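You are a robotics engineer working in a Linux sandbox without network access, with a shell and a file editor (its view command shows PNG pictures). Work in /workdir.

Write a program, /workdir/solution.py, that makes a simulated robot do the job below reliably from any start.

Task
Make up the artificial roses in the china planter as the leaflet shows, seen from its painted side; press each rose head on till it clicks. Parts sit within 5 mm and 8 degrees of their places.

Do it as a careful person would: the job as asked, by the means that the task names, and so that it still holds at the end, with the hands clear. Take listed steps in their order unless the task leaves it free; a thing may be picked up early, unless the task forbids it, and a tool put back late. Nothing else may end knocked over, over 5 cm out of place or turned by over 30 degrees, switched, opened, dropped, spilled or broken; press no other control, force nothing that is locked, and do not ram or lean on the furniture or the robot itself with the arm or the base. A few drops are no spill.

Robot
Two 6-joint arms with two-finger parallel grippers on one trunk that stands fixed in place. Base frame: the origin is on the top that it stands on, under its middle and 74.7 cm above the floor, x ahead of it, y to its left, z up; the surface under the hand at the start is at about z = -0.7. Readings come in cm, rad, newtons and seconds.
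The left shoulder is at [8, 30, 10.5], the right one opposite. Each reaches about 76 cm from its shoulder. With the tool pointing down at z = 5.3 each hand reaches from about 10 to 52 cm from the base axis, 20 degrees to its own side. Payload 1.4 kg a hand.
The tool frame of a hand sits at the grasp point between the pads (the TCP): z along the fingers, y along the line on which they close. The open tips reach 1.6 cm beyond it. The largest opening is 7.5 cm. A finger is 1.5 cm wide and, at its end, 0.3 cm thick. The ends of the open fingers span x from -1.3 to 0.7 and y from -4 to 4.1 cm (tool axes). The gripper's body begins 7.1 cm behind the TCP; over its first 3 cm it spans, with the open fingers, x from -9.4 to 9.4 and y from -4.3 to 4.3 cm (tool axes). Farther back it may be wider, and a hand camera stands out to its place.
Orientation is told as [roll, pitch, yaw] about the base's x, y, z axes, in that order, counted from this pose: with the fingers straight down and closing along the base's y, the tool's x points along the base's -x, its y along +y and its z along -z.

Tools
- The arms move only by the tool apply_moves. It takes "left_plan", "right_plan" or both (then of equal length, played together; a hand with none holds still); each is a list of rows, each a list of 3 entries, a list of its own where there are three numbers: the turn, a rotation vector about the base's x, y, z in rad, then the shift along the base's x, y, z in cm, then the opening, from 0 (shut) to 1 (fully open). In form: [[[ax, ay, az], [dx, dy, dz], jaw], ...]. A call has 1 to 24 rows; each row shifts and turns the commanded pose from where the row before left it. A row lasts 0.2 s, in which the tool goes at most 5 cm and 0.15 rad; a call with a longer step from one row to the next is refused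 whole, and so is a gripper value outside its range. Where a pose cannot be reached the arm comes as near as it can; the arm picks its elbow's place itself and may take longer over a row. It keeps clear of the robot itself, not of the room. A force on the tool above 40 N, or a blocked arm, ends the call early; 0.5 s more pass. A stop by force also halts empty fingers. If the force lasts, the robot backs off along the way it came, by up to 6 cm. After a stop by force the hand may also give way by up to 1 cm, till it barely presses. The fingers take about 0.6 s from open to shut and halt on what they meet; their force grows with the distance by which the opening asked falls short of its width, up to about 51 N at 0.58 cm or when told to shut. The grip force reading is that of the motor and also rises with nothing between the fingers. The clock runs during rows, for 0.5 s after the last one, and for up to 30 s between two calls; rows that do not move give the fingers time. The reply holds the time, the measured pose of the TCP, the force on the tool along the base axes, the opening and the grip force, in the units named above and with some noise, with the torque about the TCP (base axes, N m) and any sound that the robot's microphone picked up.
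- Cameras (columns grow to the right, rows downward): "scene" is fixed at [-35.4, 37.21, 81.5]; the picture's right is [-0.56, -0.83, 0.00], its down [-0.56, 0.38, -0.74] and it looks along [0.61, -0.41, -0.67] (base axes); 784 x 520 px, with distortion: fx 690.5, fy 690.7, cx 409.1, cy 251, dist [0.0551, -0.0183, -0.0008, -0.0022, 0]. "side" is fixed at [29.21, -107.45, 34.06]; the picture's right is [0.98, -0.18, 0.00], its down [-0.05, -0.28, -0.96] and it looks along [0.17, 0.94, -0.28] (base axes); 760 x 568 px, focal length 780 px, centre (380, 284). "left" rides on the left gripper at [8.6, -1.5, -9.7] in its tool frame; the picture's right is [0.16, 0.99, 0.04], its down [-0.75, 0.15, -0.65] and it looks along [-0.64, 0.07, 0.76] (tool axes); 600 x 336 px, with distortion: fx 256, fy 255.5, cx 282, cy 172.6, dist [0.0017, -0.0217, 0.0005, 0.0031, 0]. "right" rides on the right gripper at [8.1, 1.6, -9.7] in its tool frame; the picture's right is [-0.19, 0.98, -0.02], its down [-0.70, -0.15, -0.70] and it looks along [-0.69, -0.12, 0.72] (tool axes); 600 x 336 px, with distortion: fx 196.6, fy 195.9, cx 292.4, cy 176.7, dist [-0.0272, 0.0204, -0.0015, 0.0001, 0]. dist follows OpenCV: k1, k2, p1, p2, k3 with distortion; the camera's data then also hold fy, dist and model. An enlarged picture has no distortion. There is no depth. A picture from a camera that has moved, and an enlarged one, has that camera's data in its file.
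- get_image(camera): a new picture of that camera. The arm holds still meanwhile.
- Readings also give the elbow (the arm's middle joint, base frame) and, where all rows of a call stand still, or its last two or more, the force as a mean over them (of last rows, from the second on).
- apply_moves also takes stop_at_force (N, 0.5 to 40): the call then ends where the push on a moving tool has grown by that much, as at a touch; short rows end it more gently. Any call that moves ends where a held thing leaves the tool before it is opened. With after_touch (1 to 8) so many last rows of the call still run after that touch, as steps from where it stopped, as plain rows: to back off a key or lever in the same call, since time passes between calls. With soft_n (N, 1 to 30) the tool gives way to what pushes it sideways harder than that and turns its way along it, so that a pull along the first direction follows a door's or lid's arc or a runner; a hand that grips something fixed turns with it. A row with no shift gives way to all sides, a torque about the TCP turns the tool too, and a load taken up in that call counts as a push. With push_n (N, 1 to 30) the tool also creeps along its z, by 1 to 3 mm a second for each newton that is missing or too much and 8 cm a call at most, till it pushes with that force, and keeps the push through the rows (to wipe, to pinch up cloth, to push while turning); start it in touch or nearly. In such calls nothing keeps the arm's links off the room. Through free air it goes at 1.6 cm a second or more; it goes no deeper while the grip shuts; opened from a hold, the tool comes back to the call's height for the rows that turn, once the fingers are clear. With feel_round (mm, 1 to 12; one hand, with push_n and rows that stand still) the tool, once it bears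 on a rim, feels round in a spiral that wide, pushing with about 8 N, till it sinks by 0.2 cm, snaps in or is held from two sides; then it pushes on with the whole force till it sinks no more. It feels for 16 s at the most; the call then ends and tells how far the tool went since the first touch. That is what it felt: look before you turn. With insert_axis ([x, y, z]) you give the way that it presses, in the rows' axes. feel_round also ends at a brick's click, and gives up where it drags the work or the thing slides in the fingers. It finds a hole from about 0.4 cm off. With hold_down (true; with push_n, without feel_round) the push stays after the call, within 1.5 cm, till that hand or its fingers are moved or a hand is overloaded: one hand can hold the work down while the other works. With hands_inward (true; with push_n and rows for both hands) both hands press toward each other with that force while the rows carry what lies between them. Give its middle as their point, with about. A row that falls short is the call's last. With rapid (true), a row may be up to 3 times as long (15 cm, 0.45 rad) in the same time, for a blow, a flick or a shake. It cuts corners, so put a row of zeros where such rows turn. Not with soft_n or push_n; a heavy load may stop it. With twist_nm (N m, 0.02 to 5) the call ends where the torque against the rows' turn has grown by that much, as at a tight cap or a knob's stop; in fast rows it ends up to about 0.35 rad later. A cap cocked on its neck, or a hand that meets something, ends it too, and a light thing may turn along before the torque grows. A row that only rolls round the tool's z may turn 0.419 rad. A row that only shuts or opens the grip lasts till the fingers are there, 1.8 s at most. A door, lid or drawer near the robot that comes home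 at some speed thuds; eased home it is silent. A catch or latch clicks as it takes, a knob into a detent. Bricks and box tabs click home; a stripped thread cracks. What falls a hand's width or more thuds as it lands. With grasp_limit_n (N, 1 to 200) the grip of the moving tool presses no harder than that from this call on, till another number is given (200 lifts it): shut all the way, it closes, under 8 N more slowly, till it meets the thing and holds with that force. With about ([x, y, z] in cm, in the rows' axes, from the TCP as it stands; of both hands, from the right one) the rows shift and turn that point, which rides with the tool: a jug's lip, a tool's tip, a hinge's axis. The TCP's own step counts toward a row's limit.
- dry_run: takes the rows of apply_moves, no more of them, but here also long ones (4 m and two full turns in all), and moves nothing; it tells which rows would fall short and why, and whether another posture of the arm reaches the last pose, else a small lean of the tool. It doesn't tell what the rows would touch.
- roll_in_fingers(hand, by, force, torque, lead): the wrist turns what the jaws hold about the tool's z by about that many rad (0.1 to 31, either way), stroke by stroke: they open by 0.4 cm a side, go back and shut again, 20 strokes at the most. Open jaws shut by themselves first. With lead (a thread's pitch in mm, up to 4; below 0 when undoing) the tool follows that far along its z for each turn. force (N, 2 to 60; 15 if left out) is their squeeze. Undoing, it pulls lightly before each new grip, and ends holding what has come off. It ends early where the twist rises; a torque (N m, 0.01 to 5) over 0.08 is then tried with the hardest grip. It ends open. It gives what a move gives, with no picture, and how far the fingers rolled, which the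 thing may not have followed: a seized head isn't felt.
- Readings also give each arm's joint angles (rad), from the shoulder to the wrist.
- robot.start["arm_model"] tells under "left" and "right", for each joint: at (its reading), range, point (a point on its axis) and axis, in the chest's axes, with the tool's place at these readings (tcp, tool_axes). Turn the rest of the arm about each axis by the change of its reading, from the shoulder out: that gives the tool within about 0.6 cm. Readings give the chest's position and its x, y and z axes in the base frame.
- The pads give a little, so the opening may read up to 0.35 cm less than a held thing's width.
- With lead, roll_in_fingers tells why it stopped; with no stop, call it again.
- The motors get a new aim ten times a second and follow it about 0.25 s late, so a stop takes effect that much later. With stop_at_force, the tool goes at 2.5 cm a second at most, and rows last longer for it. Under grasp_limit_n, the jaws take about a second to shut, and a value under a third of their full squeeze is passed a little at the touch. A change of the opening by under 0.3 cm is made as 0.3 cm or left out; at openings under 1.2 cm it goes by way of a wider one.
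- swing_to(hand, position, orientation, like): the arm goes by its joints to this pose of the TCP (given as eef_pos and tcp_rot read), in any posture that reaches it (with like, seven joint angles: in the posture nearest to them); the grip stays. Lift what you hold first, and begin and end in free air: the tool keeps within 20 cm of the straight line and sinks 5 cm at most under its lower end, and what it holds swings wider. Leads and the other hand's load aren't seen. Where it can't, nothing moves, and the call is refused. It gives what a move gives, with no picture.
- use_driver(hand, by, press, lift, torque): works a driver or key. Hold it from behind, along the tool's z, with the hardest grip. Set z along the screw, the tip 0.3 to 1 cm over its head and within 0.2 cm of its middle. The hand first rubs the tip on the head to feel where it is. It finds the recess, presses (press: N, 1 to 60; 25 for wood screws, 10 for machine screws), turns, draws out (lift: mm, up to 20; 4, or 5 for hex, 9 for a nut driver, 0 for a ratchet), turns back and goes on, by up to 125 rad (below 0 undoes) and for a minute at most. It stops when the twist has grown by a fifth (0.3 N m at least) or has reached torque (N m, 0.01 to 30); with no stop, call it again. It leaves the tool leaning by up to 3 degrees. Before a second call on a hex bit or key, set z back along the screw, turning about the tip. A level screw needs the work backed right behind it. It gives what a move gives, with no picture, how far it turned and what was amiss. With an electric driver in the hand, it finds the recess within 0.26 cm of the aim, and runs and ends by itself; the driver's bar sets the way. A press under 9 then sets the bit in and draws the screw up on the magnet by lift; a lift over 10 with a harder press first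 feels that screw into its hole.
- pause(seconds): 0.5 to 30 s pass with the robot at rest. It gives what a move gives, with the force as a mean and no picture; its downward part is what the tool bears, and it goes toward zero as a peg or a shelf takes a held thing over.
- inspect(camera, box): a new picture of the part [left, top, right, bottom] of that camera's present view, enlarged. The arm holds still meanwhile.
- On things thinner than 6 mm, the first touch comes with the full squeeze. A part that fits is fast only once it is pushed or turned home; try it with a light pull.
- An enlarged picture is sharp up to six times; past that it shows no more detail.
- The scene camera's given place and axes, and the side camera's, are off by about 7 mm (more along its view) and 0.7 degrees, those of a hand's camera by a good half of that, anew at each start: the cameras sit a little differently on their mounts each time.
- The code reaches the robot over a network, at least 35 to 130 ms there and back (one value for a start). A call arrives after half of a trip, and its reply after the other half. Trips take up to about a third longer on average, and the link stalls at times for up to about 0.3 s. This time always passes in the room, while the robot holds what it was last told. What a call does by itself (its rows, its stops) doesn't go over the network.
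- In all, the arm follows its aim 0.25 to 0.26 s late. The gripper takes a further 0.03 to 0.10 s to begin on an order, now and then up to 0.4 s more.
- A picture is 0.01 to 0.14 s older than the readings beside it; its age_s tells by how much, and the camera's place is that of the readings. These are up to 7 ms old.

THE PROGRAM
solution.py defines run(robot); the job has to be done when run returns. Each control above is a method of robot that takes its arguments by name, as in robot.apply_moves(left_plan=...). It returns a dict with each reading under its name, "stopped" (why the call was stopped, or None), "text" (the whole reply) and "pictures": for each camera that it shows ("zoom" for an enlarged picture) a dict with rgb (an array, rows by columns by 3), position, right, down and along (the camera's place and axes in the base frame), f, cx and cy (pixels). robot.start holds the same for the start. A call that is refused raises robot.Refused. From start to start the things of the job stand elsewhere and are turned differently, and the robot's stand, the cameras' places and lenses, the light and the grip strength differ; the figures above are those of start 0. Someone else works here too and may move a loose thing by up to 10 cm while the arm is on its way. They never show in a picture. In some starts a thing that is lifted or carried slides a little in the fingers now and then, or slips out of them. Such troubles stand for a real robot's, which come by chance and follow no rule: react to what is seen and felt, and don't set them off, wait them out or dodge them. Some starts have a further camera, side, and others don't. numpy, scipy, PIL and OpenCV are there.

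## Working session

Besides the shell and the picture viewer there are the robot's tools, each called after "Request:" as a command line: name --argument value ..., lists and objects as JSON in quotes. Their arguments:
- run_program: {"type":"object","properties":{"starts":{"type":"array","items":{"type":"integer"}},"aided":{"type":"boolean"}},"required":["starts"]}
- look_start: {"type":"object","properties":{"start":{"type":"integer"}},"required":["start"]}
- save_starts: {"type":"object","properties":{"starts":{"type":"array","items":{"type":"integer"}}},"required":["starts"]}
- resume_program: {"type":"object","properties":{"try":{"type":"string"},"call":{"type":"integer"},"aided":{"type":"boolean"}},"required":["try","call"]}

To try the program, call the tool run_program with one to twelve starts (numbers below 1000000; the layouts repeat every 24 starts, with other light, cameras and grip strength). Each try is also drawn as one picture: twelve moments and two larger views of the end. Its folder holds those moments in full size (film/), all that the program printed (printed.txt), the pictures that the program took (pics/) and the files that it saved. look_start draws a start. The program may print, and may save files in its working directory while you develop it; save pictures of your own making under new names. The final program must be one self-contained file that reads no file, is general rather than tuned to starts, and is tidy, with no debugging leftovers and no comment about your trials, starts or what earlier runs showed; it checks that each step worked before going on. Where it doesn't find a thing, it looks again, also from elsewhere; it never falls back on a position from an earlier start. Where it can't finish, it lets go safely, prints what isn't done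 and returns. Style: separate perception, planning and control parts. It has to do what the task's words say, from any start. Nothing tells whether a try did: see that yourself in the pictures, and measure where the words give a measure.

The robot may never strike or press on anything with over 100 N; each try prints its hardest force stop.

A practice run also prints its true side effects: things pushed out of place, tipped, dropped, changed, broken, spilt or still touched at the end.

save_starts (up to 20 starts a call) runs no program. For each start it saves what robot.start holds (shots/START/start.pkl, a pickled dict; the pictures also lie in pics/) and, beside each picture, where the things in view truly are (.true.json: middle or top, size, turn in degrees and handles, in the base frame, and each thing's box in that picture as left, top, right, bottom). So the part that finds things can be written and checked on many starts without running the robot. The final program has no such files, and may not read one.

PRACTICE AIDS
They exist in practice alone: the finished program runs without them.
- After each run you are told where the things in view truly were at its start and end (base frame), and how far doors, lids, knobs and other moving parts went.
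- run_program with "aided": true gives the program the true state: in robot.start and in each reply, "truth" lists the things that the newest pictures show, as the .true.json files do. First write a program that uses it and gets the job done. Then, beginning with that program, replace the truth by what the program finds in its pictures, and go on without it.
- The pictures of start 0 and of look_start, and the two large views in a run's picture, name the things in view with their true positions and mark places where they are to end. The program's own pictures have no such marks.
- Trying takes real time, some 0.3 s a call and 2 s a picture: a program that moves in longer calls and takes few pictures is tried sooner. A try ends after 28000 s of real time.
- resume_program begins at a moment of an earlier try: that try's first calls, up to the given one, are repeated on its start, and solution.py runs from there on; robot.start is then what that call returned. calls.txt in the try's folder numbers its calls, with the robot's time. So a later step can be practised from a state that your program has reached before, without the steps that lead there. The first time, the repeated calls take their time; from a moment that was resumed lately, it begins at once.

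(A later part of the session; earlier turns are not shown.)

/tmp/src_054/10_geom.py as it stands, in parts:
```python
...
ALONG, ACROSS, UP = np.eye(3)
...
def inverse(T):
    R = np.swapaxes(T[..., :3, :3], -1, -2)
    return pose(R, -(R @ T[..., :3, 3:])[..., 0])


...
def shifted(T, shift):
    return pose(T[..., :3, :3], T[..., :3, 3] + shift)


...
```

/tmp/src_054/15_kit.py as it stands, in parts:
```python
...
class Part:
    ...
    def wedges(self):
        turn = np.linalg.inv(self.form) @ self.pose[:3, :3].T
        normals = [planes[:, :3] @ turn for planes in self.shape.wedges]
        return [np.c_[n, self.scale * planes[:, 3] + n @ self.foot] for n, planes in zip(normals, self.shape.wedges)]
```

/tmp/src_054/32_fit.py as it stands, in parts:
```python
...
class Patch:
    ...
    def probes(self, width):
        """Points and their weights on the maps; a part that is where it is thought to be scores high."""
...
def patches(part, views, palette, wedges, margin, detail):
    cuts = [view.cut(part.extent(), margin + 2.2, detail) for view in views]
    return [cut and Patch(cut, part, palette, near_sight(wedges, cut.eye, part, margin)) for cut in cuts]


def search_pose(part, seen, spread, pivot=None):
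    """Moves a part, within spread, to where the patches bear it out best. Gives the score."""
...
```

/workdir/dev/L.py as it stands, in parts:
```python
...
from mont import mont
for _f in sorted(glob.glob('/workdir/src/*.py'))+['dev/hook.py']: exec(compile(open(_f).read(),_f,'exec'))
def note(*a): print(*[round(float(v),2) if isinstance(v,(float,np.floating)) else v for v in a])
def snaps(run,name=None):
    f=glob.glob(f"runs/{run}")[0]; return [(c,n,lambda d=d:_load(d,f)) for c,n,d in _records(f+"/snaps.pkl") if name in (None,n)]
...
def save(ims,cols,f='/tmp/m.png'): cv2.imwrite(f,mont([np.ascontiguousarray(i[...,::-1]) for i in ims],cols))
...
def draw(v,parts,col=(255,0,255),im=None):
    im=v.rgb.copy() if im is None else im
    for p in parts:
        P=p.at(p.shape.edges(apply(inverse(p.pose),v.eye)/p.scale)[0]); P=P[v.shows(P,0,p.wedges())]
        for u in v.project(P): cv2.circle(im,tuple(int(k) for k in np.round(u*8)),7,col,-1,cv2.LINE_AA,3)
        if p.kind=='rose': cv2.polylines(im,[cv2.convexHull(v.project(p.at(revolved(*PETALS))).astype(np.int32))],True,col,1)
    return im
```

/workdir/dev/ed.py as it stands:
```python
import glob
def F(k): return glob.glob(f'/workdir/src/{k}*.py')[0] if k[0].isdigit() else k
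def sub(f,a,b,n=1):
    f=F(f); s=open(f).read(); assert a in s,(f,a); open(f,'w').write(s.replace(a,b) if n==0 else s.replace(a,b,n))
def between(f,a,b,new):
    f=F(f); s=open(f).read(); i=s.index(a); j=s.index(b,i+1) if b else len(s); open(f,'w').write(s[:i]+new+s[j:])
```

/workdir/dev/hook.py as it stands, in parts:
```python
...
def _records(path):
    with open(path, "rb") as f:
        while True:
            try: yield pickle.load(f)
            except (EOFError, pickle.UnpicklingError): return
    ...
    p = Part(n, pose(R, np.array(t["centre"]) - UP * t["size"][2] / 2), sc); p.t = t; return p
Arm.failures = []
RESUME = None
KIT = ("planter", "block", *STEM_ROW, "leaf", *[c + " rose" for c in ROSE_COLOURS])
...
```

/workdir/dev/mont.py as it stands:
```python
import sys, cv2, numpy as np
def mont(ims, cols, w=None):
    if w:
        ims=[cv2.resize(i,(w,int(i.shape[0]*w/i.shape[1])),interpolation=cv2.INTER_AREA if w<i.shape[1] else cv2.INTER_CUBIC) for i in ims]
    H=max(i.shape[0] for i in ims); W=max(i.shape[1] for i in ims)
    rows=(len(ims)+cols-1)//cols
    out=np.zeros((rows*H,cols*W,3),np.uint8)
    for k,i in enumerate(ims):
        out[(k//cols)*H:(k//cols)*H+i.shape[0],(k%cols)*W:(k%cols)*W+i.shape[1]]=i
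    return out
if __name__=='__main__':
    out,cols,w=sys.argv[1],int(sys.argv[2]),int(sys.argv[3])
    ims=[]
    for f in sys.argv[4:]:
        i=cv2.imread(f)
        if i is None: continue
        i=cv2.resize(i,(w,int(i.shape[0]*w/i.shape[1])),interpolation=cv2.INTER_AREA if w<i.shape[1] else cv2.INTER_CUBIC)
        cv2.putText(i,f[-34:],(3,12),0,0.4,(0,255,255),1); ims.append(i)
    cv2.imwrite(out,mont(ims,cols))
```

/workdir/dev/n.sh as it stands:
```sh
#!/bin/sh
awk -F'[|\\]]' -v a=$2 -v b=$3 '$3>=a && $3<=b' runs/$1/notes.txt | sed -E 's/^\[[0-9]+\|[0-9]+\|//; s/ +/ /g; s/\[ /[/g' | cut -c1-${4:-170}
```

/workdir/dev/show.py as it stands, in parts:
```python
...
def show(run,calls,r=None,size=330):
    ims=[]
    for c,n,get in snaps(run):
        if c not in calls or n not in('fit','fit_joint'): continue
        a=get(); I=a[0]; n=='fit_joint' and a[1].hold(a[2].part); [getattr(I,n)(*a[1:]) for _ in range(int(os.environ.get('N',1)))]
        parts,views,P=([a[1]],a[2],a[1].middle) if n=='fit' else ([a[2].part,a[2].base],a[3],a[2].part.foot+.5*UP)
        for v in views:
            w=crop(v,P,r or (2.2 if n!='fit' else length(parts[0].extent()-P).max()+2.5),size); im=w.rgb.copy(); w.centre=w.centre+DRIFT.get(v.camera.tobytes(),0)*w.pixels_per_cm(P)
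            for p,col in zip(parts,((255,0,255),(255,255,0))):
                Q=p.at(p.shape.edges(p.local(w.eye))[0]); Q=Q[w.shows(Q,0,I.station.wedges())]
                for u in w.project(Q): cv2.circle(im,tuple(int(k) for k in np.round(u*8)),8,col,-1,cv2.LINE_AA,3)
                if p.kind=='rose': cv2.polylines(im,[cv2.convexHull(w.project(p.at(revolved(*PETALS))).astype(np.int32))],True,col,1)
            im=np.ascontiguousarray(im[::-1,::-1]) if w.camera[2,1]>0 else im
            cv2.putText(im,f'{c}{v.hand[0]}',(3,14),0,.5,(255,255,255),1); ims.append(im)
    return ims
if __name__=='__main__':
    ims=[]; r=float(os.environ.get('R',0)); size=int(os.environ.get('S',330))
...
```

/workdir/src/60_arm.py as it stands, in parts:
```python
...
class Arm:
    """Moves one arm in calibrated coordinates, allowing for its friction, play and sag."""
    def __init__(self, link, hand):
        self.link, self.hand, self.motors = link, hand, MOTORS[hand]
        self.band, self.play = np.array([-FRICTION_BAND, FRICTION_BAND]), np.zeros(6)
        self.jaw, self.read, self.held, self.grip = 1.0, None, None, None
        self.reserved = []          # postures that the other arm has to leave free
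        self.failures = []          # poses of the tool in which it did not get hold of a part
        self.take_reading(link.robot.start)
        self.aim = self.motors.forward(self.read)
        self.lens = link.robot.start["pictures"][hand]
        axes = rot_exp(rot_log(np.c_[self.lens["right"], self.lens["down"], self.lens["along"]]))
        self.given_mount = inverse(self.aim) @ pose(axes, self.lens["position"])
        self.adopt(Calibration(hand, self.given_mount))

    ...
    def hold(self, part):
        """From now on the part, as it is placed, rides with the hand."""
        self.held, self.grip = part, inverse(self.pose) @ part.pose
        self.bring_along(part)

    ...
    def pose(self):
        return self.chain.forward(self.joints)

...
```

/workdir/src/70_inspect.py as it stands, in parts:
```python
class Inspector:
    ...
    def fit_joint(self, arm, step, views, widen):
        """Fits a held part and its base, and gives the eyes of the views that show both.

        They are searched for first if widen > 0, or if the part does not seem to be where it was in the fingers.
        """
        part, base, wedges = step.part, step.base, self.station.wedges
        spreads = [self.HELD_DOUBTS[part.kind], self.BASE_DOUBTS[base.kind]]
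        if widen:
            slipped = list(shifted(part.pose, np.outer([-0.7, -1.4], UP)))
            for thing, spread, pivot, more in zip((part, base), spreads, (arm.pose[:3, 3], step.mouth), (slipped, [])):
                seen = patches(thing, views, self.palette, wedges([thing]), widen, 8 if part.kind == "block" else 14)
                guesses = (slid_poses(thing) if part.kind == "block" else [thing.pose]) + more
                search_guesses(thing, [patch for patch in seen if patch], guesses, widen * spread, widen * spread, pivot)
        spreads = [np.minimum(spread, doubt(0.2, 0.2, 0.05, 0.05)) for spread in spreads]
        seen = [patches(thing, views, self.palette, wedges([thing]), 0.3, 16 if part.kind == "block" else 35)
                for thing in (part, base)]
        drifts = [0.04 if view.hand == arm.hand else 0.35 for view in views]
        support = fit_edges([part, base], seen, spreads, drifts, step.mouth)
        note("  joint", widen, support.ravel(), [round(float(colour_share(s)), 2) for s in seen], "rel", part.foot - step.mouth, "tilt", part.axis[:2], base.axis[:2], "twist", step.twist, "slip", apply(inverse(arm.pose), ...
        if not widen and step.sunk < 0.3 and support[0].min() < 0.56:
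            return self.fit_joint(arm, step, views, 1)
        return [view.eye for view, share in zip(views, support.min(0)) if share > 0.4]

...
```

View /tmp/m.png

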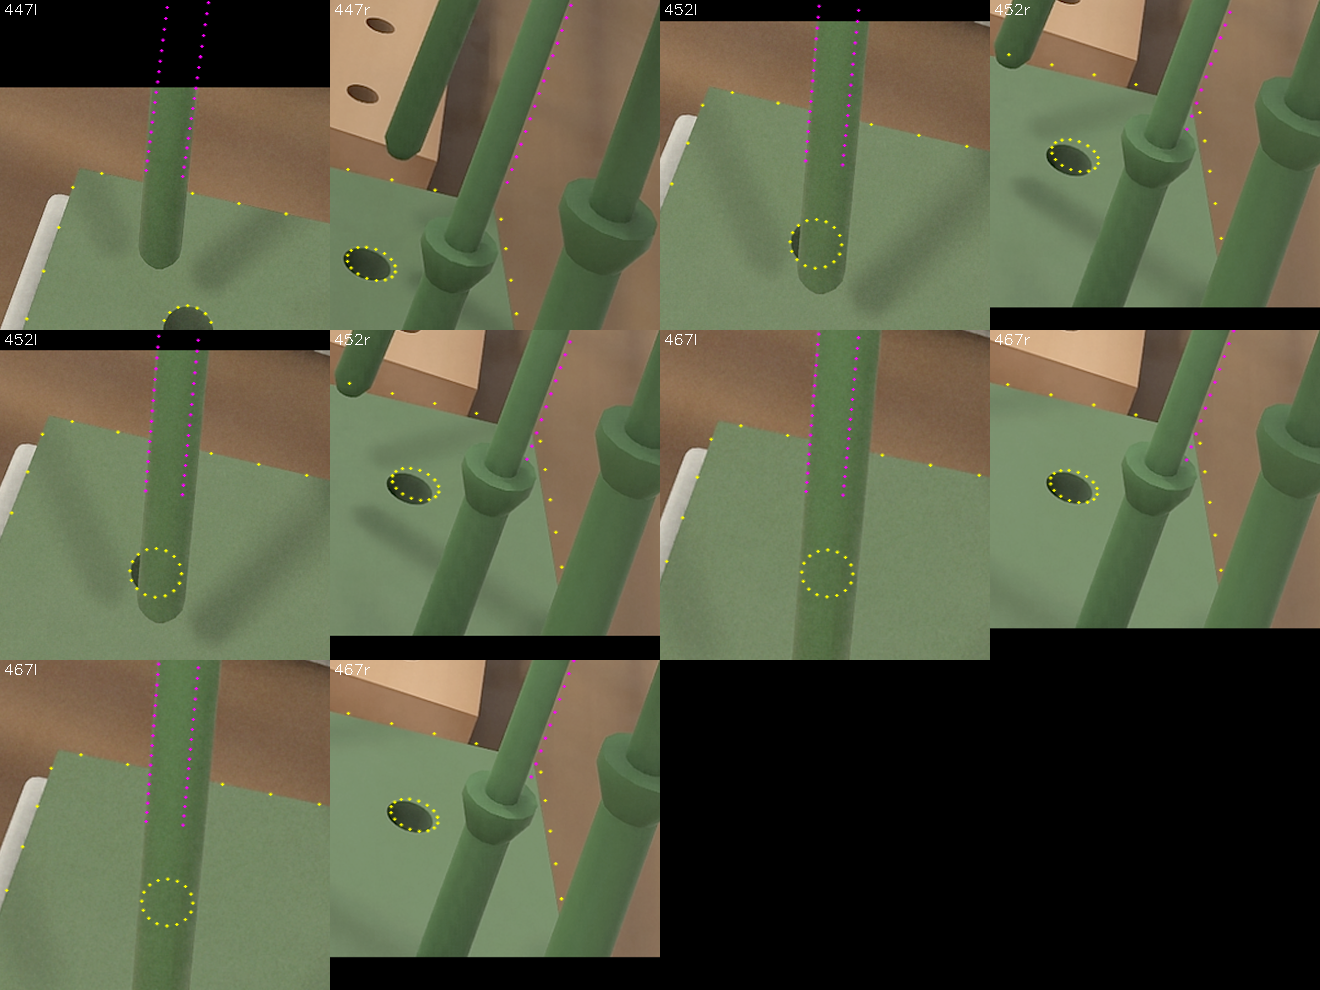

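```bash
cd /workdir && cat src/32_fit.py
```

```text
# ---- Fitting the parts' shapes to pictures ----

def doubt(shift, height=None, tilt=0.0, turn=0.0, scale=0.0):
    """How far a part may be from where it is believed to be: turns about x, y, z, shifts, and scale."""
    return np.array([tilt, tilt, turn, shift, shift, shift if height is None else height, scale]) + 1e-4


def displace(part, change, pivot):
    part.pose = turned(part.pose, rot_exp(change[:3]), pivot)
    part.pose = shifted(part.pose, change[3:6] + change[6] * (part.foot - pivot))
    part.scale *= 1 + change[6]


def near_sight(wedges, eye, part, margin):
    """Those wedges that may stand between the eye and a part."""
    line = np.linspace(part.middle, eye, 30)
    reach = length(part.extent() - part.middle).max() + margin + 1.5
    return [planes for planes in wedges if (line @ planes[:, :3].T - planes[:, 3]).max(1).min() < reach]


class Patch:
    """The piece of one view that shows one part, with its edges and colours worked out."""

    def __init__(self, view, part, palette, wedges):
        self.view, self.part, self.wedges = view, part, wedges
        self.detail = view.pixels_per_cm(part.middle)
        level = blur(np.log(view.rgb.astype(np.float32) + 14), 1.1)
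        self.slope = [cv2.Sobel(level, cv2.CV_32F, *order, scale=0.125) for order in ((1, 0), (0, 1))]
        xx, yy, xy = ((self.slope[i] * self.slope[j]).sum(2) for i, j in ((0, 0), (1, 1), (0, 1)))
        strongest = cv2.dilate(xx + yy, np.ones((5, 5), np.uint8)) + 0.022 ** 2
        masks = [palette.mask(view, colour) for colour in part.shape.clouds]
        self.maps = np.dstack([(xx - yy) / strongest, 2 * xy / strongest, masks[0], masks[-1]])

    def edges(self):
        """The part's edge points that this view should show, their normals in the picture, and their spacing."""
        part, view = self.part, self.view
        points, tangents = part.shape.edges(part.local(view.eye))
        points, ahead = part.at(points), part.at(points + 0.01 * tangents)
        shown = view.shows(points, 3, self.wedges + part.wedges())
        along = unit(view.project(ahead[shown]) - view.project(points[shown]))
        return points[shown], along[:, ::-1] * [1, -1], length(tangents[shown])

    def outline(self, corners, width):
        """Pairs of points just inside and just outside the outline of one of the part's pieces."""
        view, corners = self.view, self.part.at(corners)
        loop = corners[cv2.convexHull(np.float32(view.project(corners)), returnPoints=False)[:, 0]]
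        loop = np.vstack([loop, loop[0]])
        steps = np.diff(loop, axis=0)
        along = np.r_[0, np.cumsum(length(steps))]
        marks = np.linspace(0, along[-1], 2 + int(along[-1] / max(1.5 * self.part.shape.spacing, 0.06 * min(along[-1], 15))))[:-1]
        side = np.clip(np.searchsorted(along, marks, "right") - 1, 0, len(steps) - 1)
        points = loop[side] + unit(steps)[side] * (marks - along[side])[:, None]
        out = width * unit(np.cross(steps[side], points - view.eye))
        free = np.isinf(first_hit(view.eye, unit(points + out - view.eye), None, self.part.wedges()))
        free &= view.shows(points, 0, self.wedges) & view.shows(points + out, 0, self.wedges)
        return (points - 0.6 * out)[free], (points + 0.6 * out)[free]

    def clouds(self):
        clouds = [self.part.at(cloud) for cloud in self.part.shape.clouds.values()]
        return [cloud[self.view.shows(cloud, 0, self.wedges + self.part.wedges())] for cloud in clouds]

    def probes(self, width):
        """Points and their weights on the maps; a part that is where it is thought to be scores high."""
        points, normals, _ = self.edges()
        twice, gain = 2 * bearing(normals), math.hypot(1, width * self.detail) / (len(points) + 12)
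        probes = [np.c_[points, gain * np.cos(twice), gain * np.sin(twice), np.zeros((len(points), 2))]]
        colours, regions = list(self.part.shape.clouds), [(cloud, k, 0.3) for k, cloud in enumerate(self.clouds())]
        for colour, corners in self.part.shape.pieces:
            inside, outside = self.outline(corners, width + 0.12)
            regions += [(inside, colours.index(colour), 1.0), (outside, colours.index(colour), -1.0)]
        total = 10 + sum(len(points) * max(weight, 0) for points, _, weight in regions)
        for points, channel, weight in regions:
            probes.append(np.c_[points, np.tile(np.eye(4)[2 + channel] * 2 * weight / total, (len(points), 1))])
        probes = np.float32(np.vstack(probes))
        return probes[:, :3], probes[:, 3:]

    def cover(self):
        """How much of the part should show here, and how much of that has its colour."""
        cloud = self.clouds()[-1]
        if not len(cloud):
            return 0.0, 0.0
        cloud = cloud + 0.2 * (self.part.middle - cloud) * (self.part.kind == "rose")
        count = len(list(self.part.shape.clouds.values())[-1]) / 2
        return len(cloud) / count, sample(self.maps[..., 3], self.view.project(cloud)[None]).sum() / count

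    def edge_strength(self, pixels, normals, offsets):
        """How sharply the colour changes across the model's edges, at some offsets from them."""
        places = pixels[:, None] + offsets[:, None] * normals[:, None]
        dx, dy = (sample(slope, places) for slope in self.slope)
        nx, ny = normals.T[:, :, None, None]
        return np.maximum(length(dx * nx + dy * ny) - 1.5 * length(dy * nx - dx * ny), 0)

    def match(self, shift, window):
        """Finds the part's edges in the picture, all moved alike by up to window cm from shift pixels.

        Gives the model's points, their normals, where each was found, how well, and its likely error.
        """
        points, normals, spacing = self.edges()
        if len(points) < 5:
            return np.zeros((0, 3)), np.zeros((0, 2)), np.zeros((0, 2)), np.zeros(0), np.zeros(0)
        pixels = self.view.project(points) + shift
        slack, window = np.maximum((0.03 + 0.08 * spacing) * self.detail, 1.2), window * self.detail
        half = int(1.5 * window + 3 * slack.max()) + 2
        offsets = np.arange(-half, half + 1)
        strength = self.edge_strength(pixels, normals, offsets)
        peaks = (strength >= ndimage.maximum_filter1d(strength, 3)) * strength ** 2 / (strength ** 2 + 0.018 ** 2)
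        smooth = ndimage.gaussian_filter1d(peaks, 0.7 * slack.min())
        moves = grid(*[np.linspace(-window, window, 2 * int(window) + 3)] * 2)
        rows = np.arange(len(points))
        votes = smooth[rows, np.rint(moves @ normals.T).astype(int) + half].sum(1)
        expected = normals @ moves[np.argmax(votes * np.exp(-0.25 * (length(moves) / window) ** 2))]
        worth = peaks * np.exp(-0.5 * ((offsets - expected[:, None]) / (1.5 * slack[:, None])) ** 2)
        best = (worth * strength ** 0.3)[:, 1:-1].argmax(1) + 1
        found = offsets[best] + peak_offset(*(strength[rows, best + step] for step in (-1, 0, 1)))
        noise = 0.02 + 0.06 * spacing + 0.4 / self.detail
        return points, normals, pixels + found[:, None] * normals, worth[rows, best], noise


def patches(part, views, palette, wedges, margin, detail):
    cuts = [view.cut(part.extent(), margin + 2.2, detail) for view in views]
    return [cut and Patch(cut, part, palette, near_sight(wedges, cut.eye, part, margin)) for cut in cuts]


def search_pose(part, seen, spread, pivot=None):
    """Moves a part, within spread, to where the patches bear it out best. Gives the score."""
    pivot = part.middle if pivot is None else pivot
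    size = length(part.extent() - pivot).max()
    reach = max(spread[3:6].max(), 0.7 * size * spread[:3].max())
    total, root, score = np.zeros(7), np.diag(spread), 0.0
    for stage, width in enumerate([w for w in (0.7, 0.35, 0.2) if w < 0.6 * reach] + [0.12, 0.1]):
        tests = [(patch.view, blur(patch.maps, width * patch.detail), *patch.probes(width)) for patch in seen]
        mean = np.zeros(7)
        for count in (300 if stage else 1200, 250, 200):
            tries = mean + RANDOM.normal(size=(count, 7)) @ root.T
            turns = rot_exp(tries[:, :3]) * (1 + tries[:, 6, None, None])
            scores = -0.012 * (((total + tries) / spread) ** 2).sum(1)
            for view, maps, points, weights in tests:
                if len(points):
                    moved = apply(pose(turns, pivot + tries[:, 3:6]), points - pivot)
                    scores += sample(maps, view.project(moved)).reshape(count, -1) @ weights.ravel() / len(tests)
            best = tries[np.argsort(-scores)[:20]]
            mean, score = np.average(best, 0, np.linspace(1, 0, 20) ** 2), scores.max()
            root = np.linalg.cholesky(1.3 * np.cov(best.T) + np.diag(0.04 * spread) ** 2)
        displace(part, mean, pivot)
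        total, pivot = total + mean, pivot + mean[3:6]
    return score


def search_guesses(part, seen, guesses, spread, wider, pivot=None):
    """Moves a part to the best pose near any of the guesses, of which the first is the most likely. Gives the score."""
    results, scale = [], part.scale
    for k, guess in enumerate(guesses):
        part.pose, part.scale = guess, scale
        score = search_pose(part, seen, wider if k else spread, pivot)
        results.append((score - 0.05 * (k > 0), part.pose, part.scale))
    score, part.pose, part.scale = max(results, key=lambda result: result[0])
    return score


def search_drift(seen, drift):
    """The shift across the line of sight, of about drift cm at most, that best lays parts on one view's patches."""
    moves = grid(*[np.linspace(-2.5 * drift, 2.5 * drift, 3 + 2 * int(30 * drift))] * 2)
    scores = -0.03 * (length(moves) / drift) ** 2
    for patch in filter(None, seen):
        points, weights = patch.probes(0.1)
        if len(points):
            pixels = patch.view.project(points + (moves @ patch.view.camera[:3, :2].T)[:, None])
            scores += sample(blur(patch.maps, 0.08 * patch.detail), pixels).reshape(len(moves), -1) @ weights.ravel()
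    return moves[scores.argmax()]


def fit_edges(parts, seen, spreads, drifts=0.15, pivot=None):
    """Fits parts to their edges. seen holds each part's patches; each view may be off as a whole by its drift.

    Gives the share of each part's edges that was found in each view.
    """
    count = len(seen[0])
    drifts = np.full(count, drifts)
    pivots = [part.middle if pivot is None else pivot for part in parts]
    prior = np.r_[np.concatenate(spreads), np.repeat(drifts, 2)] ** -2.0
    first = 7 * len(parts)
    total = np.concatenate([np.zeros(first), *map(search_drift, zip(*seen), drifts)])
    for window in (0.3, 0.15, 0.07, 0.03):
        rows, misses, weights, noise, owners = [], [], [], [], []
        for (i, j), patch in np.ndenumerate(np.array(seen, object)):
            if patch is None:
                continue
            view, drift = patch.view, slice(first + 2 * j, first + 2 * j + 2)
            detail = view.pixels_per_cm(pivots[0])
            points, normals, found, worth, errors = patch.match(total[drift] * detail, window)
            local = apply(inverse(view.camera), points)
            pull = np.c_[normals, -(normals * local[:, :2]).sum(1) / local[:, 2]] * view.f / local[:, 2:]
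            pull, lever = pull @ view.camera[:3, :3].T / detail, points - pivots[i]
            rows.append(np.zeros((len(points), len(prior))))
            rows[-1][:, 7 * i:7 * i + 7] = np.c_[np.cross(lever, pull), pull, (lever * pull).sum(1)]
            rows[-1][:, drift] = normals
            misses.append((((found - view.project(points)) / detail - total[drift]) * normals).sum(1))
            weights.append(worth)
            noise.extend(errors)
            owners += [i * count + j] * len(points)
        if not owners:
            return np.zeros((len(parts), count))
        rows, misses, weights, noise = np.vstack(rows), np.concatenate(misses), np.concatenate(weights), np.array(noise)
        step = np.zeros(len(prior))
        for tolerance in (8, 3, 1.5, 1, 1):
            trust = weights / (1 + ((misses - rows @ step) / (tolerance * noise)) ** 2) / (1.5 * noise) ** 2
            normal = rows.T * trust @ rows + np.diag(prior)
            step = np.linalg.solve(normal, rows.T * trust @ misses - prior * total)
        for i, part in enumerate(parts):
            displace(part, step[7 * i:7 * i + 7], pivots[i])
            pivots[i] = pivots[i] + step[7 * i + 3:7 * i + 6]
        total += step
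    agree = (weights > 0.25) & (np.abs(misses - rows @ step) < 1.5 * noise)
    found, sought = (np.bincount(owners, values, len(parts) * count) for values in (agree, None))
    return (found / (sought + 3)).reshape(len(parts), count)


def place_part(part, views, palette, wedges, spread, guesses=None):
    """Fits a part to views, from the best of some guesses at its pose. Gives the share of it that is borne out."""
    coarse, fine, by_chance = (8, 16, 0.16) if part.kind in ("planter", "block") else (12, 35, 0.08)
    seen = [patch for patch in patches(part, views, palette, wedges, 2 * spread[3], coarse) if patch]
    wider = spread if part.kind == "planter" else np.maximum(spread, doubt(0, 0, 0.2, 0.2))
    score = search_guesses(part, seen, [part.pose] if guesses is None else guesses, spread, wider)
    seen = patches(part, views, palette, wedges, 0.3, fine)
    if part.kind == "rose" or not seen:
        note("  place", part.name, score, colour_share(seen), part.foot, part.axis)
        return max(colour_share(seen), score - 0.15)
    support = fit_edges([part], [seen], [np.minimum(spread, doubt(0.3, 0.3, 0.06, 0.06, 0.02))])[0]
    note("  place", part.name, score, support, colour_share(seen), part.foot, part.axis)
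    return min(colour_share(seen), max(support) - by_chance)


def colour_share(seen):
    """How much of a part has its colour, in the worst of the patches that should show it."""
    covers = [patch.cover() for patch in seen if patch]
    most = max([shown for shown, _ in covers], default=0.0)
    return min([found / shown for shown, found in covers if shown > max(0.4 * most, 0.05)], default=0.0)


def is_lying(part, floor):
    return bool(part.middle[2] < floor + 3.6)


def toppled(block):
    """The pose into which a block drops from standing on an edge."""
    corners, faces = block.extent(), np.vstack([block.pose[:3, :3].T, -block.pose[:3, :3].T])
    return turned(block.pose, rot_between(faces[faces[:, 2].argmax()], UP), corners[np.argsort(corners[:, 2])[:2]].mean(0))


def slid_poses(part):
    """The part's pose; for a long box also those in which it looks much the same, pushed along its length."""
    slides = sorted(1.2 * np.arange(-8, 9), key=abs) if part.kind in ("planter", "block") else [0.0]
    return list(shifted(part.pose, np.outer(slides, part.pose[:3, 0])))


def resting_poses(part, floor):
    """The part's pose, and then the other ways in which it might rest there."""
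    poses = slid_poses(part)
    if not is_lying(part, floor):
        turns = {"block": np.outer((-0.17, 0.17), part.pose[:3, 1]), "leaf": np.outer(np.arange(0.4, 3, 0.4), part.axis)}
        return poses + [turned(part.pose, rot_exp(turn), part.middle) for turn in turns.get(part.kind, ())]
    if part.kind == "stem":
        return [part.pose, part.pose, turned(part.pose, rot_z(math.pi), part.middle)]
    for rest in REST_POSES[part.kind]:
        R = rot_z(bearing(part.pose[:3, 0])) @ rest
        if angle_between(R[:, 2], part.axis) > 0.3:
            foot = part.middle - R[:, 2] * part.scale * part.shape.bulk[0]
            poses.append(pose(R, np.r_[foot[:2], floor - part.scale * (part.shape.corners @ R[2]).min()]))
    return poses
```

```bash
cd /workdir && cat > /tmp/t.py <<'E'
exec(open('dev/show.py').read().split("if __name__")[0])
c,n,l=[s for s in snaps('055_start201','fit_joint') if s[0]==447][0]
I,arm,step,views,widen=l()
part=step.part; p0=part.pose.copy()
print(part.foot-step.mouth)
ims=[]
for v in views:
    ims.append(draw(v,I.station.parts[2:7]))
seen=patches(part,views,I.palette,I.station.wedges([part]),1,14)
print([len(p.probes(0.2)[0]) for p in seen])
for d in (0,0,0,-.7,-.7,-1.4,-1.4):
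    part.pose=shifted(p0,d*UP)
    s=search_pose(part,seen,I.HELD_DOUBTS['stem'],arm.pose[:3,3]); print(d,round(s,2),part.foot-step.mouth,part.axis,[len(p.probes(0.1)[0]) for p in seen])
for p in seen: ims.append(cv2.resize(np.uint8(255*np.clip(p.maps[...,[2,3,3]],0,1)),None,fx=1.5,fy=1.5))
save(ims,2)
E
python3 /tmp/t.py; grep -n "def wedges" -A14 src/15_kit.py; grep -n "def plan_watch" -A45 src/40_space.py
```

```text
[0.18 0.4  1.7 ]
[51, 58]
0 0.81 [1.75 0.68 2.09] [-0.1  -0.03  0.99] [21, 24]
0 1.22 [-0.12  0.35  1.72] [0.02 0.   1.  ] [54, 57]
0 0.84 [1.7  0.68 1.89] [-0.09 -0.03  1.  ] [23, 23]
-0.7 0.91 [1.69 0.68 1.34] [-0.09 -0.03  1.  ] [37, 27]
-0.7 0.86 [1.69 0.69 1.34] [-0.09 -0.03  1.  ] [37, 27]
-1.4 0.95 [1.74 0.68 0.63] [-0.09 -0.02  1.  ] [48, 34]
-1.4 0.89 [1.73 0.68 0.58] [-0.09 -0.03  1.  ] [49, 35]
172:    def wedges(self):
173-        turn = np.linalg.inv(self.form) @ self.pose[:3, :3].T
174-        normals = [planes[:, :3] @ turn for planes in self.shape.wedges]
175-        return [np.c_[n, self.scale * planes[:, 3] + n @ self.foot] for n, planes in zip(normals, self.shape.wedges)]
196:def plan_watch(space, arm, points, screens, things, beside, elevation):
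197-    """A posture from which the arm's camera sees the points, from another side than the eyes beside do.
198-
199-    elevation is the range of angles at which it may look down. Screens and things must not stand in
200-    front of the points, and things had better not stand behind them. Gives the posture's merit too.
201-    """
202-    middle, count = points.mean(0), 12000
203-    up, away = RANDOM.uniform(*elevation, count), RANDOM.uniform(11 + length(points - middle).max(), 65, count)
204-    rays = heading(RANDOM.uniform(-math.pi, math.pi, count)) * np.cos(up)[:, None] + np.sin(up)[:, None] * UP
205-    eyes, merit = middle + rays * away[:, None], -np.maximum(away - 22, 0) / 50
206-    if len(beside):
207-        apart = np.min([np.abs(np.sin(bearing(rays) - bearing(eye - middle))) for eye in beside], axis=0)
208-        merit += 2.0 * np.sqrt(np.minimum(apart, 0.9))
209-    kept, q = postures_facing(arm, eyes, points, space.opening)
210-    merit = merit[kept] - travel(q, arm.joints) / 400
211-    order = np.argsort(-merit)[:500]
212-    order = order[space.clearance(q[order]) > TRAVEL_MARGIN] if len(order) else order
213-    if not len(order):
214-        return -np.inf, None
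215-    eyes = np.repeat(eyes[kept[order]], len(points), axis=0)
216-    lines = np.tile(points, (len(order), 1)) - eyes
217-    thing = first_hit(eyes, unit(lines), None, things)
218-    screen = first_hit(eyes, unit(lines), np.vstack([space.others[:-FINGER_COUNT], STAND_BALLS]), screens)
219-    hidden = (np.minimum(thing, screen) < length(lines) - 0.3).reshape(len(order), -1).mean(1)
220-    merit = merit[order] - 2.5 * hidden - np.isfinite(thing).reshape(len(order), -1).mean(1)
221-    best = np.argmax(merit - 99 * (hidden > 0.7))
222-    return (merit[best], q[order[best]]) if hidden[best] <= 0.7 else (-np.inf, None)
```

View /tmp/m.png

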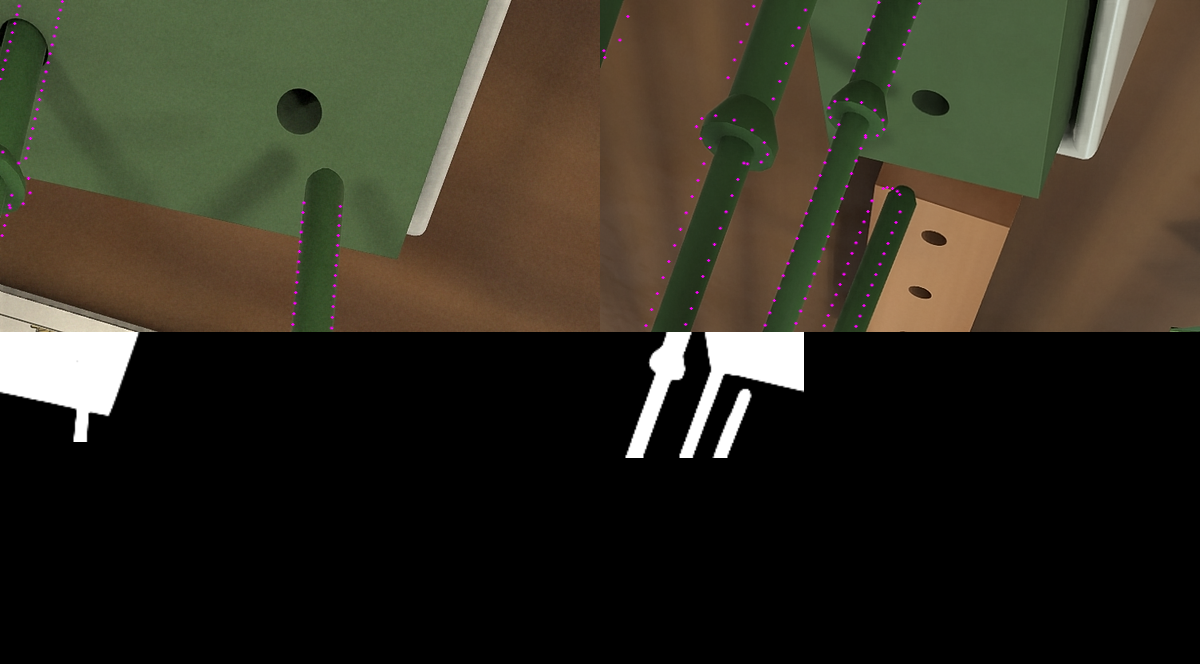

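```bash
cd /workdir && python3 - <<'E'
import sys; sys.path.insert(0,'dev')
from ed import *
sub('32','''    """Moves a part to the best pose near any of the guesses, of which the first is the most likely. Gives the score."""
    results, scale = [], part.scale
    for k, guess in enumerate(guesses):
        part.pose, part.scale = guess, scale
        score = search_pose(part, seen, wider if k else spread, pivot)
        results.append((score - 0.05 * (k > 0), part.pose, part.scale))
''','''    """Moves a part to the best pose near any of the guesses. Gives the score.

    The first guess is the most likely. It is also tried narrowly, since a like thing beside it may draw the search off.
    """
    results, scale = [], part.scale
    trials = [(guesses[0], 0.4 * spread, 0.0), (guesses[0], spread, 0.0), *((guess, wider, 0.05) for guess in guesses[1:])]
    for guess, reach, handicap in trials:
        part.pose, part.scale = guess, scale
        score = search_pose(part, seen, reach, pivot)
        results.append((score - handicap, part.pose, part.scale))
''')
sub('60','''        self.held, self.grip = part, inverse(self.pose) @ part.pose
''','''        self.grip = inverse(self.pose) @ part.pose
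        if self.held is not part:
            self.held, self.first_grip = part, self.grip
''')
sub('60','self.jaw, self.read, self.held, self.grip = 1.0, None, None, None','self.jaw, self.read, self.held, self.grip, self.first_grip = 1.0, None, None, None, None')
sub('70','''            slipped = list(shifted(part.pose, np.outer([-0.7, -1.4], UP)))
''','''            slipped = [arm.pose @ arm.first_grip, *shifted(part.pose, np.outer([-0.7, -1.4], UP))]
''')
sub('dev/hook.py','Arm.failures = []\n','Arm.failures = []; Arm.__getattr__ = lambda s, n: s.grip if n == "first_grip" else object.__getattribute__(s, n)\n')
E
cat > /tmp/t.py <<'E'
exec(open('dev/L.py').read())
g=None
for c,n,l in snaps('055_start201','fit_joint'):
  if c in (447,452):
    for k in range(3):
        I,arm,step,views,widen=l()
        if g is None: g=arm.grip
        arm.first_grip=g
        I.fit_joint(arm,step,views,widen)
E
python3 /tmp/t.py | cut -c1-200; dev/n.sh 055_start201 810 900 170 | grep -v -E "enter|press|sink"; dev/n.sh 055_start202 505 545 170
```

```text
  joint 1 [0.9  0.91 0.93 0.92] [0.88, 1.0] rel [-0.07  0.57  1.61] tilt [0.01 0.  ] [-0.01  0.  ] twist 0.0 slip [ 0.25 -0.02 -0.07] cross 0.95
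  joint 1 [0.9  0.91 0.93 0.92] [0.87, 1.0] rel [-0.07  0.57  1.61] tilt [0.01 0.  ] [-0.01  0.  ] twist 0.0 slip [ 0.26 -0.02 -0.07] cross 0.95
  joint 1 [0.9  0.91 0.93 0.92] [0.87, 1.0] rel [-0.07  0.57  1.61] tilt [0.01 0.  ] [-0.01  0.  ] twist 0.0 slip [ 0.25 -0.02 -0.07] cross 0.95
  joint 0 [0.58 0.23 0.78 0.89] [0.17, 1.0] rel [ 0.09 -0.06  0.34] tilt [0.04 0.01] [-0.01  0.  ] twist 0.0 slip [-0.08  0.04  0.05] cross 0.94
  joint 1 [0.92 0.65 0.86 0.9 ] [0.73, 1.0] rel [-1.71 -0.36  2.11] tilt [0.04 0.04] [-0.01  0.01] twist 0.0 slip [ 0.73 -0.27 -2.27] cross 0.94
  joint 0 [0.58 0.23 0.78 0.89] [0.17, 1.0] rel [ 0.09 -0.06  0.34] tilt [0.04 0.01] [-0.01  0.  ] twist 0.0 slip [-0.08  0.04  0.05] cross 0.94
  joint 1 [0.92 0.7  0.86 0.9 ] [0.73, 1.0] rel [-1.71 -0.36  2.1 ] tilt [0.04 0.04] [-0.01  0.01] twist 0.0 slip [ 0.74 -0.27 -2.26] cross 0.94
  joint 0 [0.58 0.23 0.78 0.89] [0.17, 1.0] rel [ 0.09 -0.06  0.34] tilt [0.04 0.01] [-0.01  0.  ] twist 0.0 slip [-0.08  0.04  0.05] cross 0.94
  joint 1 [0.92 0.7  0.86 0.9 ] [0.73, 1.0] rel [-1.71 -0.36  2.1 ] tilt [0.04 0.04] [-0.01  0.01] twist 0.0 slip [ 0.74 -0.27 -2.26] cross 0.94
  joint 1 [0.92 0.7  0.86 0.9 ] [0.73, 1.0] rel [-1.7  -0.36  2.11] tilt [0.04 0.04] [-0.01  0.  ] twist 0.0 slip [ 0.73 -0.27 -2.27] cross 0.94
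  joint 1 [0.92 0.7  0.86 0.9 ] [0.72, 1.0] rel [-1.7  -0.36  2.11] tilt [0.04 0.04] [-0.01  0.  ] twist 0.0 slip [ 0.73 -0.27 -2.27] cross 0.94
  joint 1 [0.92 0.7  0.86 0.9 ] [0.73, 1.0] rel [-1.71 -0.36  2.1 ] tilt [0.04 0.04] [-0.01  0.  ] twist 0.0 slip [ 0.74 -0.27 -2.26] cross 0.94
813] place blue rose 1.33 0.92 [47.72 28.81 11.63] [0.01 -0.01 1. ]
813] check blue rose offset 0.08 high -0.06 twist 0.0 True
813] take white rose -1.17 left tilt 0.6 [-0.2 0.2 2.61] [25.05 -3.41 -0.11] None
818] place white rose 0.7 0.89 [24.76 -2.95 -0.4 ] [-0.09 -0.01 1. ]
818] confirm [0.59 0.13 -0.08]
824] grip [-0.02 -0.04 -0.07] 0.0 [-0.9 0. 0.2] 19.5
824] TROUBLE the fingers missed the white rose
833] place white rose 0.63 0.93 [24.73 -1.15 1.44] [-0.93 0.25 0.27]
833] take white rose -2.35 right tilt 0.83 [0.26 -0.26 2.54] [24.73 -1.15 1.44] None
838] place white rose 0.61 0.89 [23.98 -1.56 1.42] [-0.93 0.24 0.27]
838] confirm [-0.52 0.62 -0.3 ]
843] grip [-0.04 -0.08 0.01] 3.73 [0.1 -0.6 -0.7] 15.5
845] carry -0.67 [0.73 0.62 1.15 0.56 -0.07 -0.06]
850] joint 1 [0.6 0.59 0.79 0.81] [0.44, 0.75] rel [-0. 1.39 3.16] tilt [-0.18 -0.09] [-0. 0.] twist 0.0 slip [-1.3 0.52 0.56] cross 0.92
865] joint 0 [0.76 0.42 0.76 0.88] [0.73, 0.6] rel [-0.26 0.26 0.08] tilt [0.01 0.02] [-0. 0.] twist 0.0 slip [-0.06 0.32 0.02] cross 0.88
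865] joint 1 [0.84 0.29 0.74 0.75] [0.73, 0.52] rel [-0.24 0.31 0.21] tilt [-0.04 0.03] [-0.01 0. ] twist 0.0 slip [-0.16 0.36 -0.09] cross 0.88
867] joint 0 [0.82 0.29 0.32 0.76 0.88 0.89] [0.71, 0.64] rel [-0.21 0.13 0.02] tilt [-0.01 0.03] [-0. 0.] twist 0.0 slip [-0.03 0.19 0.06] cross 0.88
867] joint 1 [0.62 0.43 0.24 0.7 0.75 0.89] [0.67, 0.73] rel [-0.22 0.11 0.2 ] tilt [-0.01 -0.07] [-0. 0.] twist 0.0 slip [-0.06 0.2 -0.03] cross 0.88
867] TROUBLE a straight move of the right arm is out of reach
869] carry -0.36 [1.09 0.76 1.26 0.58 -0.03 -0. ]
886] place white rose 1.02 0.95 [29.49 19.06 0.05] [-0.16 -0.69 0.71]
890] place planter 1.72 [0.96 0.84] 0.81 [47.76 18.69 -0.18] [-0. 0. 1.]
890] take white rose -4.69 right tilt 0.07 [-0.03 0.03 2.7 ] [29.49 19.06 0.05] [14.36 10.09 -0.29]
894] place white rose 0.92 0.62 [29.32 17.95 0.34] [-0.16 -0.69 0.71]
894] TROUBLE the white rose is not where it was
900] place white rose 0.81 0.66 [29.97 18.59 0.16] [-0.25 -0.65 0.71]
900] take white rose -1.25 left tilt 0.6 [-0.2 0.2 2.61] [29.97 18.59 0.16] None
506] joint 0 [0.86 0.75 0.9 0.85] [0.71, 0.95] rel [0.06 0.02 -5.55] tilt [0. -0.01] [-0.01 -0. ] twist -0.01 slip [-0.02 -0. 0.03] cross 0.94
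506] straight [0.03 0.01 0. ] 5.55 [1.7 1.1 0.3]
511] place leaf 1.46 [0.79 0.89] 0.88 [40.47 -13.35 11.43] [-0. -0. 1.]
511] check leaf offset 0.06 high -0.09 twist -0.01 True
511] take leaf -1.42 left tilt 0.6 [0.5 -0.1 2.06] [31.02 34.95 1.49] None
515] place leaf 1.87 [0.92] 0.95 [31.26 34.96 1.39] [-0.01 -0. 1. ]
515] confirm [-0.12 0.1 0.21]
518] TROUBLE the hand did not get to the leaf
527] place leaf 1.87 [0.96 0.93] 0.84 [31.07 35.03 1.49] [-0. -0. 1.]
527] take leaf -1.4 left tilt 0.6 [0.5 -0.1 2.06] [31.07 35.03 1.49] None
530] place leaf 1.86 [0.93] 0.94 [31.23 34.91 1.38] [-0.01 -0. 1. ]
530] confirm [-0.09 -0.05 0.2 ]
534] grip [-0. 0.05 -0.04] 1.18 [0.2 0.1 0.3] 4.0
536] carry -1.09 [-0.83 0.45 1.3 0.88 -0.26 -0.46]
540] joint 1 [0.73 0.86 0.89 0.84] [0.53, 0.9] rel [0.05 0.01 3.01] tilt [-0.01 0.04] [-0.01 -0. ] twist -0.01 slip [-0.15 -0.13 0.02] cross 1.0
544] joint 0 [0.73 0.67 0.83 0.85] [0.71, 0.85] rel [0.02 -0.03 0.5 ] tilt [0. 0.] [-0.01 0. ] twist 0.0 slip [-0.01 -0.01 0.03] cross 1.0
```

```bash
cd /workdir && python3 dev/show.py 055_start201:818,833,838,850,894 055_start202:515 | cut -c1-150; cat > /tmp/t.py <<'E'
exec(open('dev/L.py').read())
for r in _records('runs/055_start202/calls.pkl'):
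    if (512<=r[0]<=519 or 528<=r[0]<=534) and r[1]=='apply_moves' and 'left_plan' in r[2]:
        print(r[0],len(r[2]['left_plan']),np.sum([x[1] for x in r[2]['left_plan']],0),r[3]['left_eef_pos'],r[3]['left_wrist_force'],r[3]['left_joint angles'], r[3]['left_gripper_width'])
E
python3 /tmp/t.py
```

```text
  place white rose 0.7 0.88 [24.77 -2.95 -0.41] [-0.09 -0.01  1.  ]
  place white rose 0.69 0.93 [23.57 -1.87  0.35] [-0.55  0.46  0.7 ]
  place white rose 0.61 0.88 [23.98 -1.59  1.43] [-0.93  0.25  0.27]
  joint 1 [0.62 0.59 0.79 0.81] [0.48, 0.75] rel [0.   1.39 3.16] tilt [-0.19 -0.09] [-0.  0.] twist 0.0 slip [-1.3   0.52  0.57] cross 0.92
  place white rose 0.91 0.62 [29.33 17.99  0.32] [-0.16 -0.69  0.71]
  place leaf 1.87 [0.91] 0.95 [31.26 34.96  1.38] [-0.01 -0.    1.  ]
513 13 [-15.79  33.91 -11.14] [28.32, 36.7, 7.12] [1.1, 0.4, 1.4] [-0.464, -0.459, 0.0, 2.442, 0.695, 1.15, -0.761] 0.0
514 3 [0. 0. 0.] [28.33, 36.68, 7.12] [0.1, 1.1, 0.9] [-0.464, -0.459, 0.0, 2.443, 0.695, 1.15, -0.761] 2.6
516 6 [ 0.58 -0.27 -1.43] [29.09, 36.44, 6.03] [-0.6, 0.4, 0.9] [-0.443, -0.433, 0.0, 2.477, 0.614, 1.152, -0.737] 2.6
517 5 [ 0.8  -0.36 -1.32] [29.93, 36.13, 4.76] [-0.7, 0.5, 1.3] [-0.41, -0.391, 0.0, 2.51, 0.527, 1.166, -0.705] 2.6
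518 3 [ 0.63 -0.28 -1.11] [30.18, 35.92, 4.14] [-7.7, 2.4, 12.9] [-0.393, -0.374, 0.0, 2.525, 0.487, 1.18, -0.677] 2.6
528 9 [-5.44 -8.3   0.94] [28.55, 36.82, 7.24] [-0.5, 0.2, 0.8] [-0.476, -0.454, 0.0, 2.438, 0.689, 1.134, -0.775] 0.0
529 3 [0. 0. 0.] [28.5, 36.75, 7.19] [0.6, 1.0, -0.2] [-0.475, -0.457, 0.0, 2.442, 0.688, 1.133, -0.77] 2.6
531 5 [ 0.51 -0.37 -1.43] [29.11, 36.45, 6.09] [-0.4, 1.2, 1.0] [-0.442, -0.435, 0.0, 2.478, 0.613, 1.15, -0.738] 2.6
532 5 [ 0.82 -0.41 -1.32] [29.9, 36.05, 4.76] [-0.1, 0.7, 2.0] [-0.408, -0.394, 0.0, 2.512, 0.527, 1.166, -0.705] 2.6
533 3 [ 1.33  0.03 -0.28] [30.62, 35.83, 3.75] [-1.5, 0.9, 1.0] [-0.384, -0.333, 0.0, 2.512, 0.478, 1.178, -0.681] 2.6
534 5 [0. 0. 0.] [30.81, 35.94, 3.79] [0.2, 0.1, 0.3] [-0.38, -0.33, 0.0, 2.508, 0.471, 1.185, -0.675] 1.18
```

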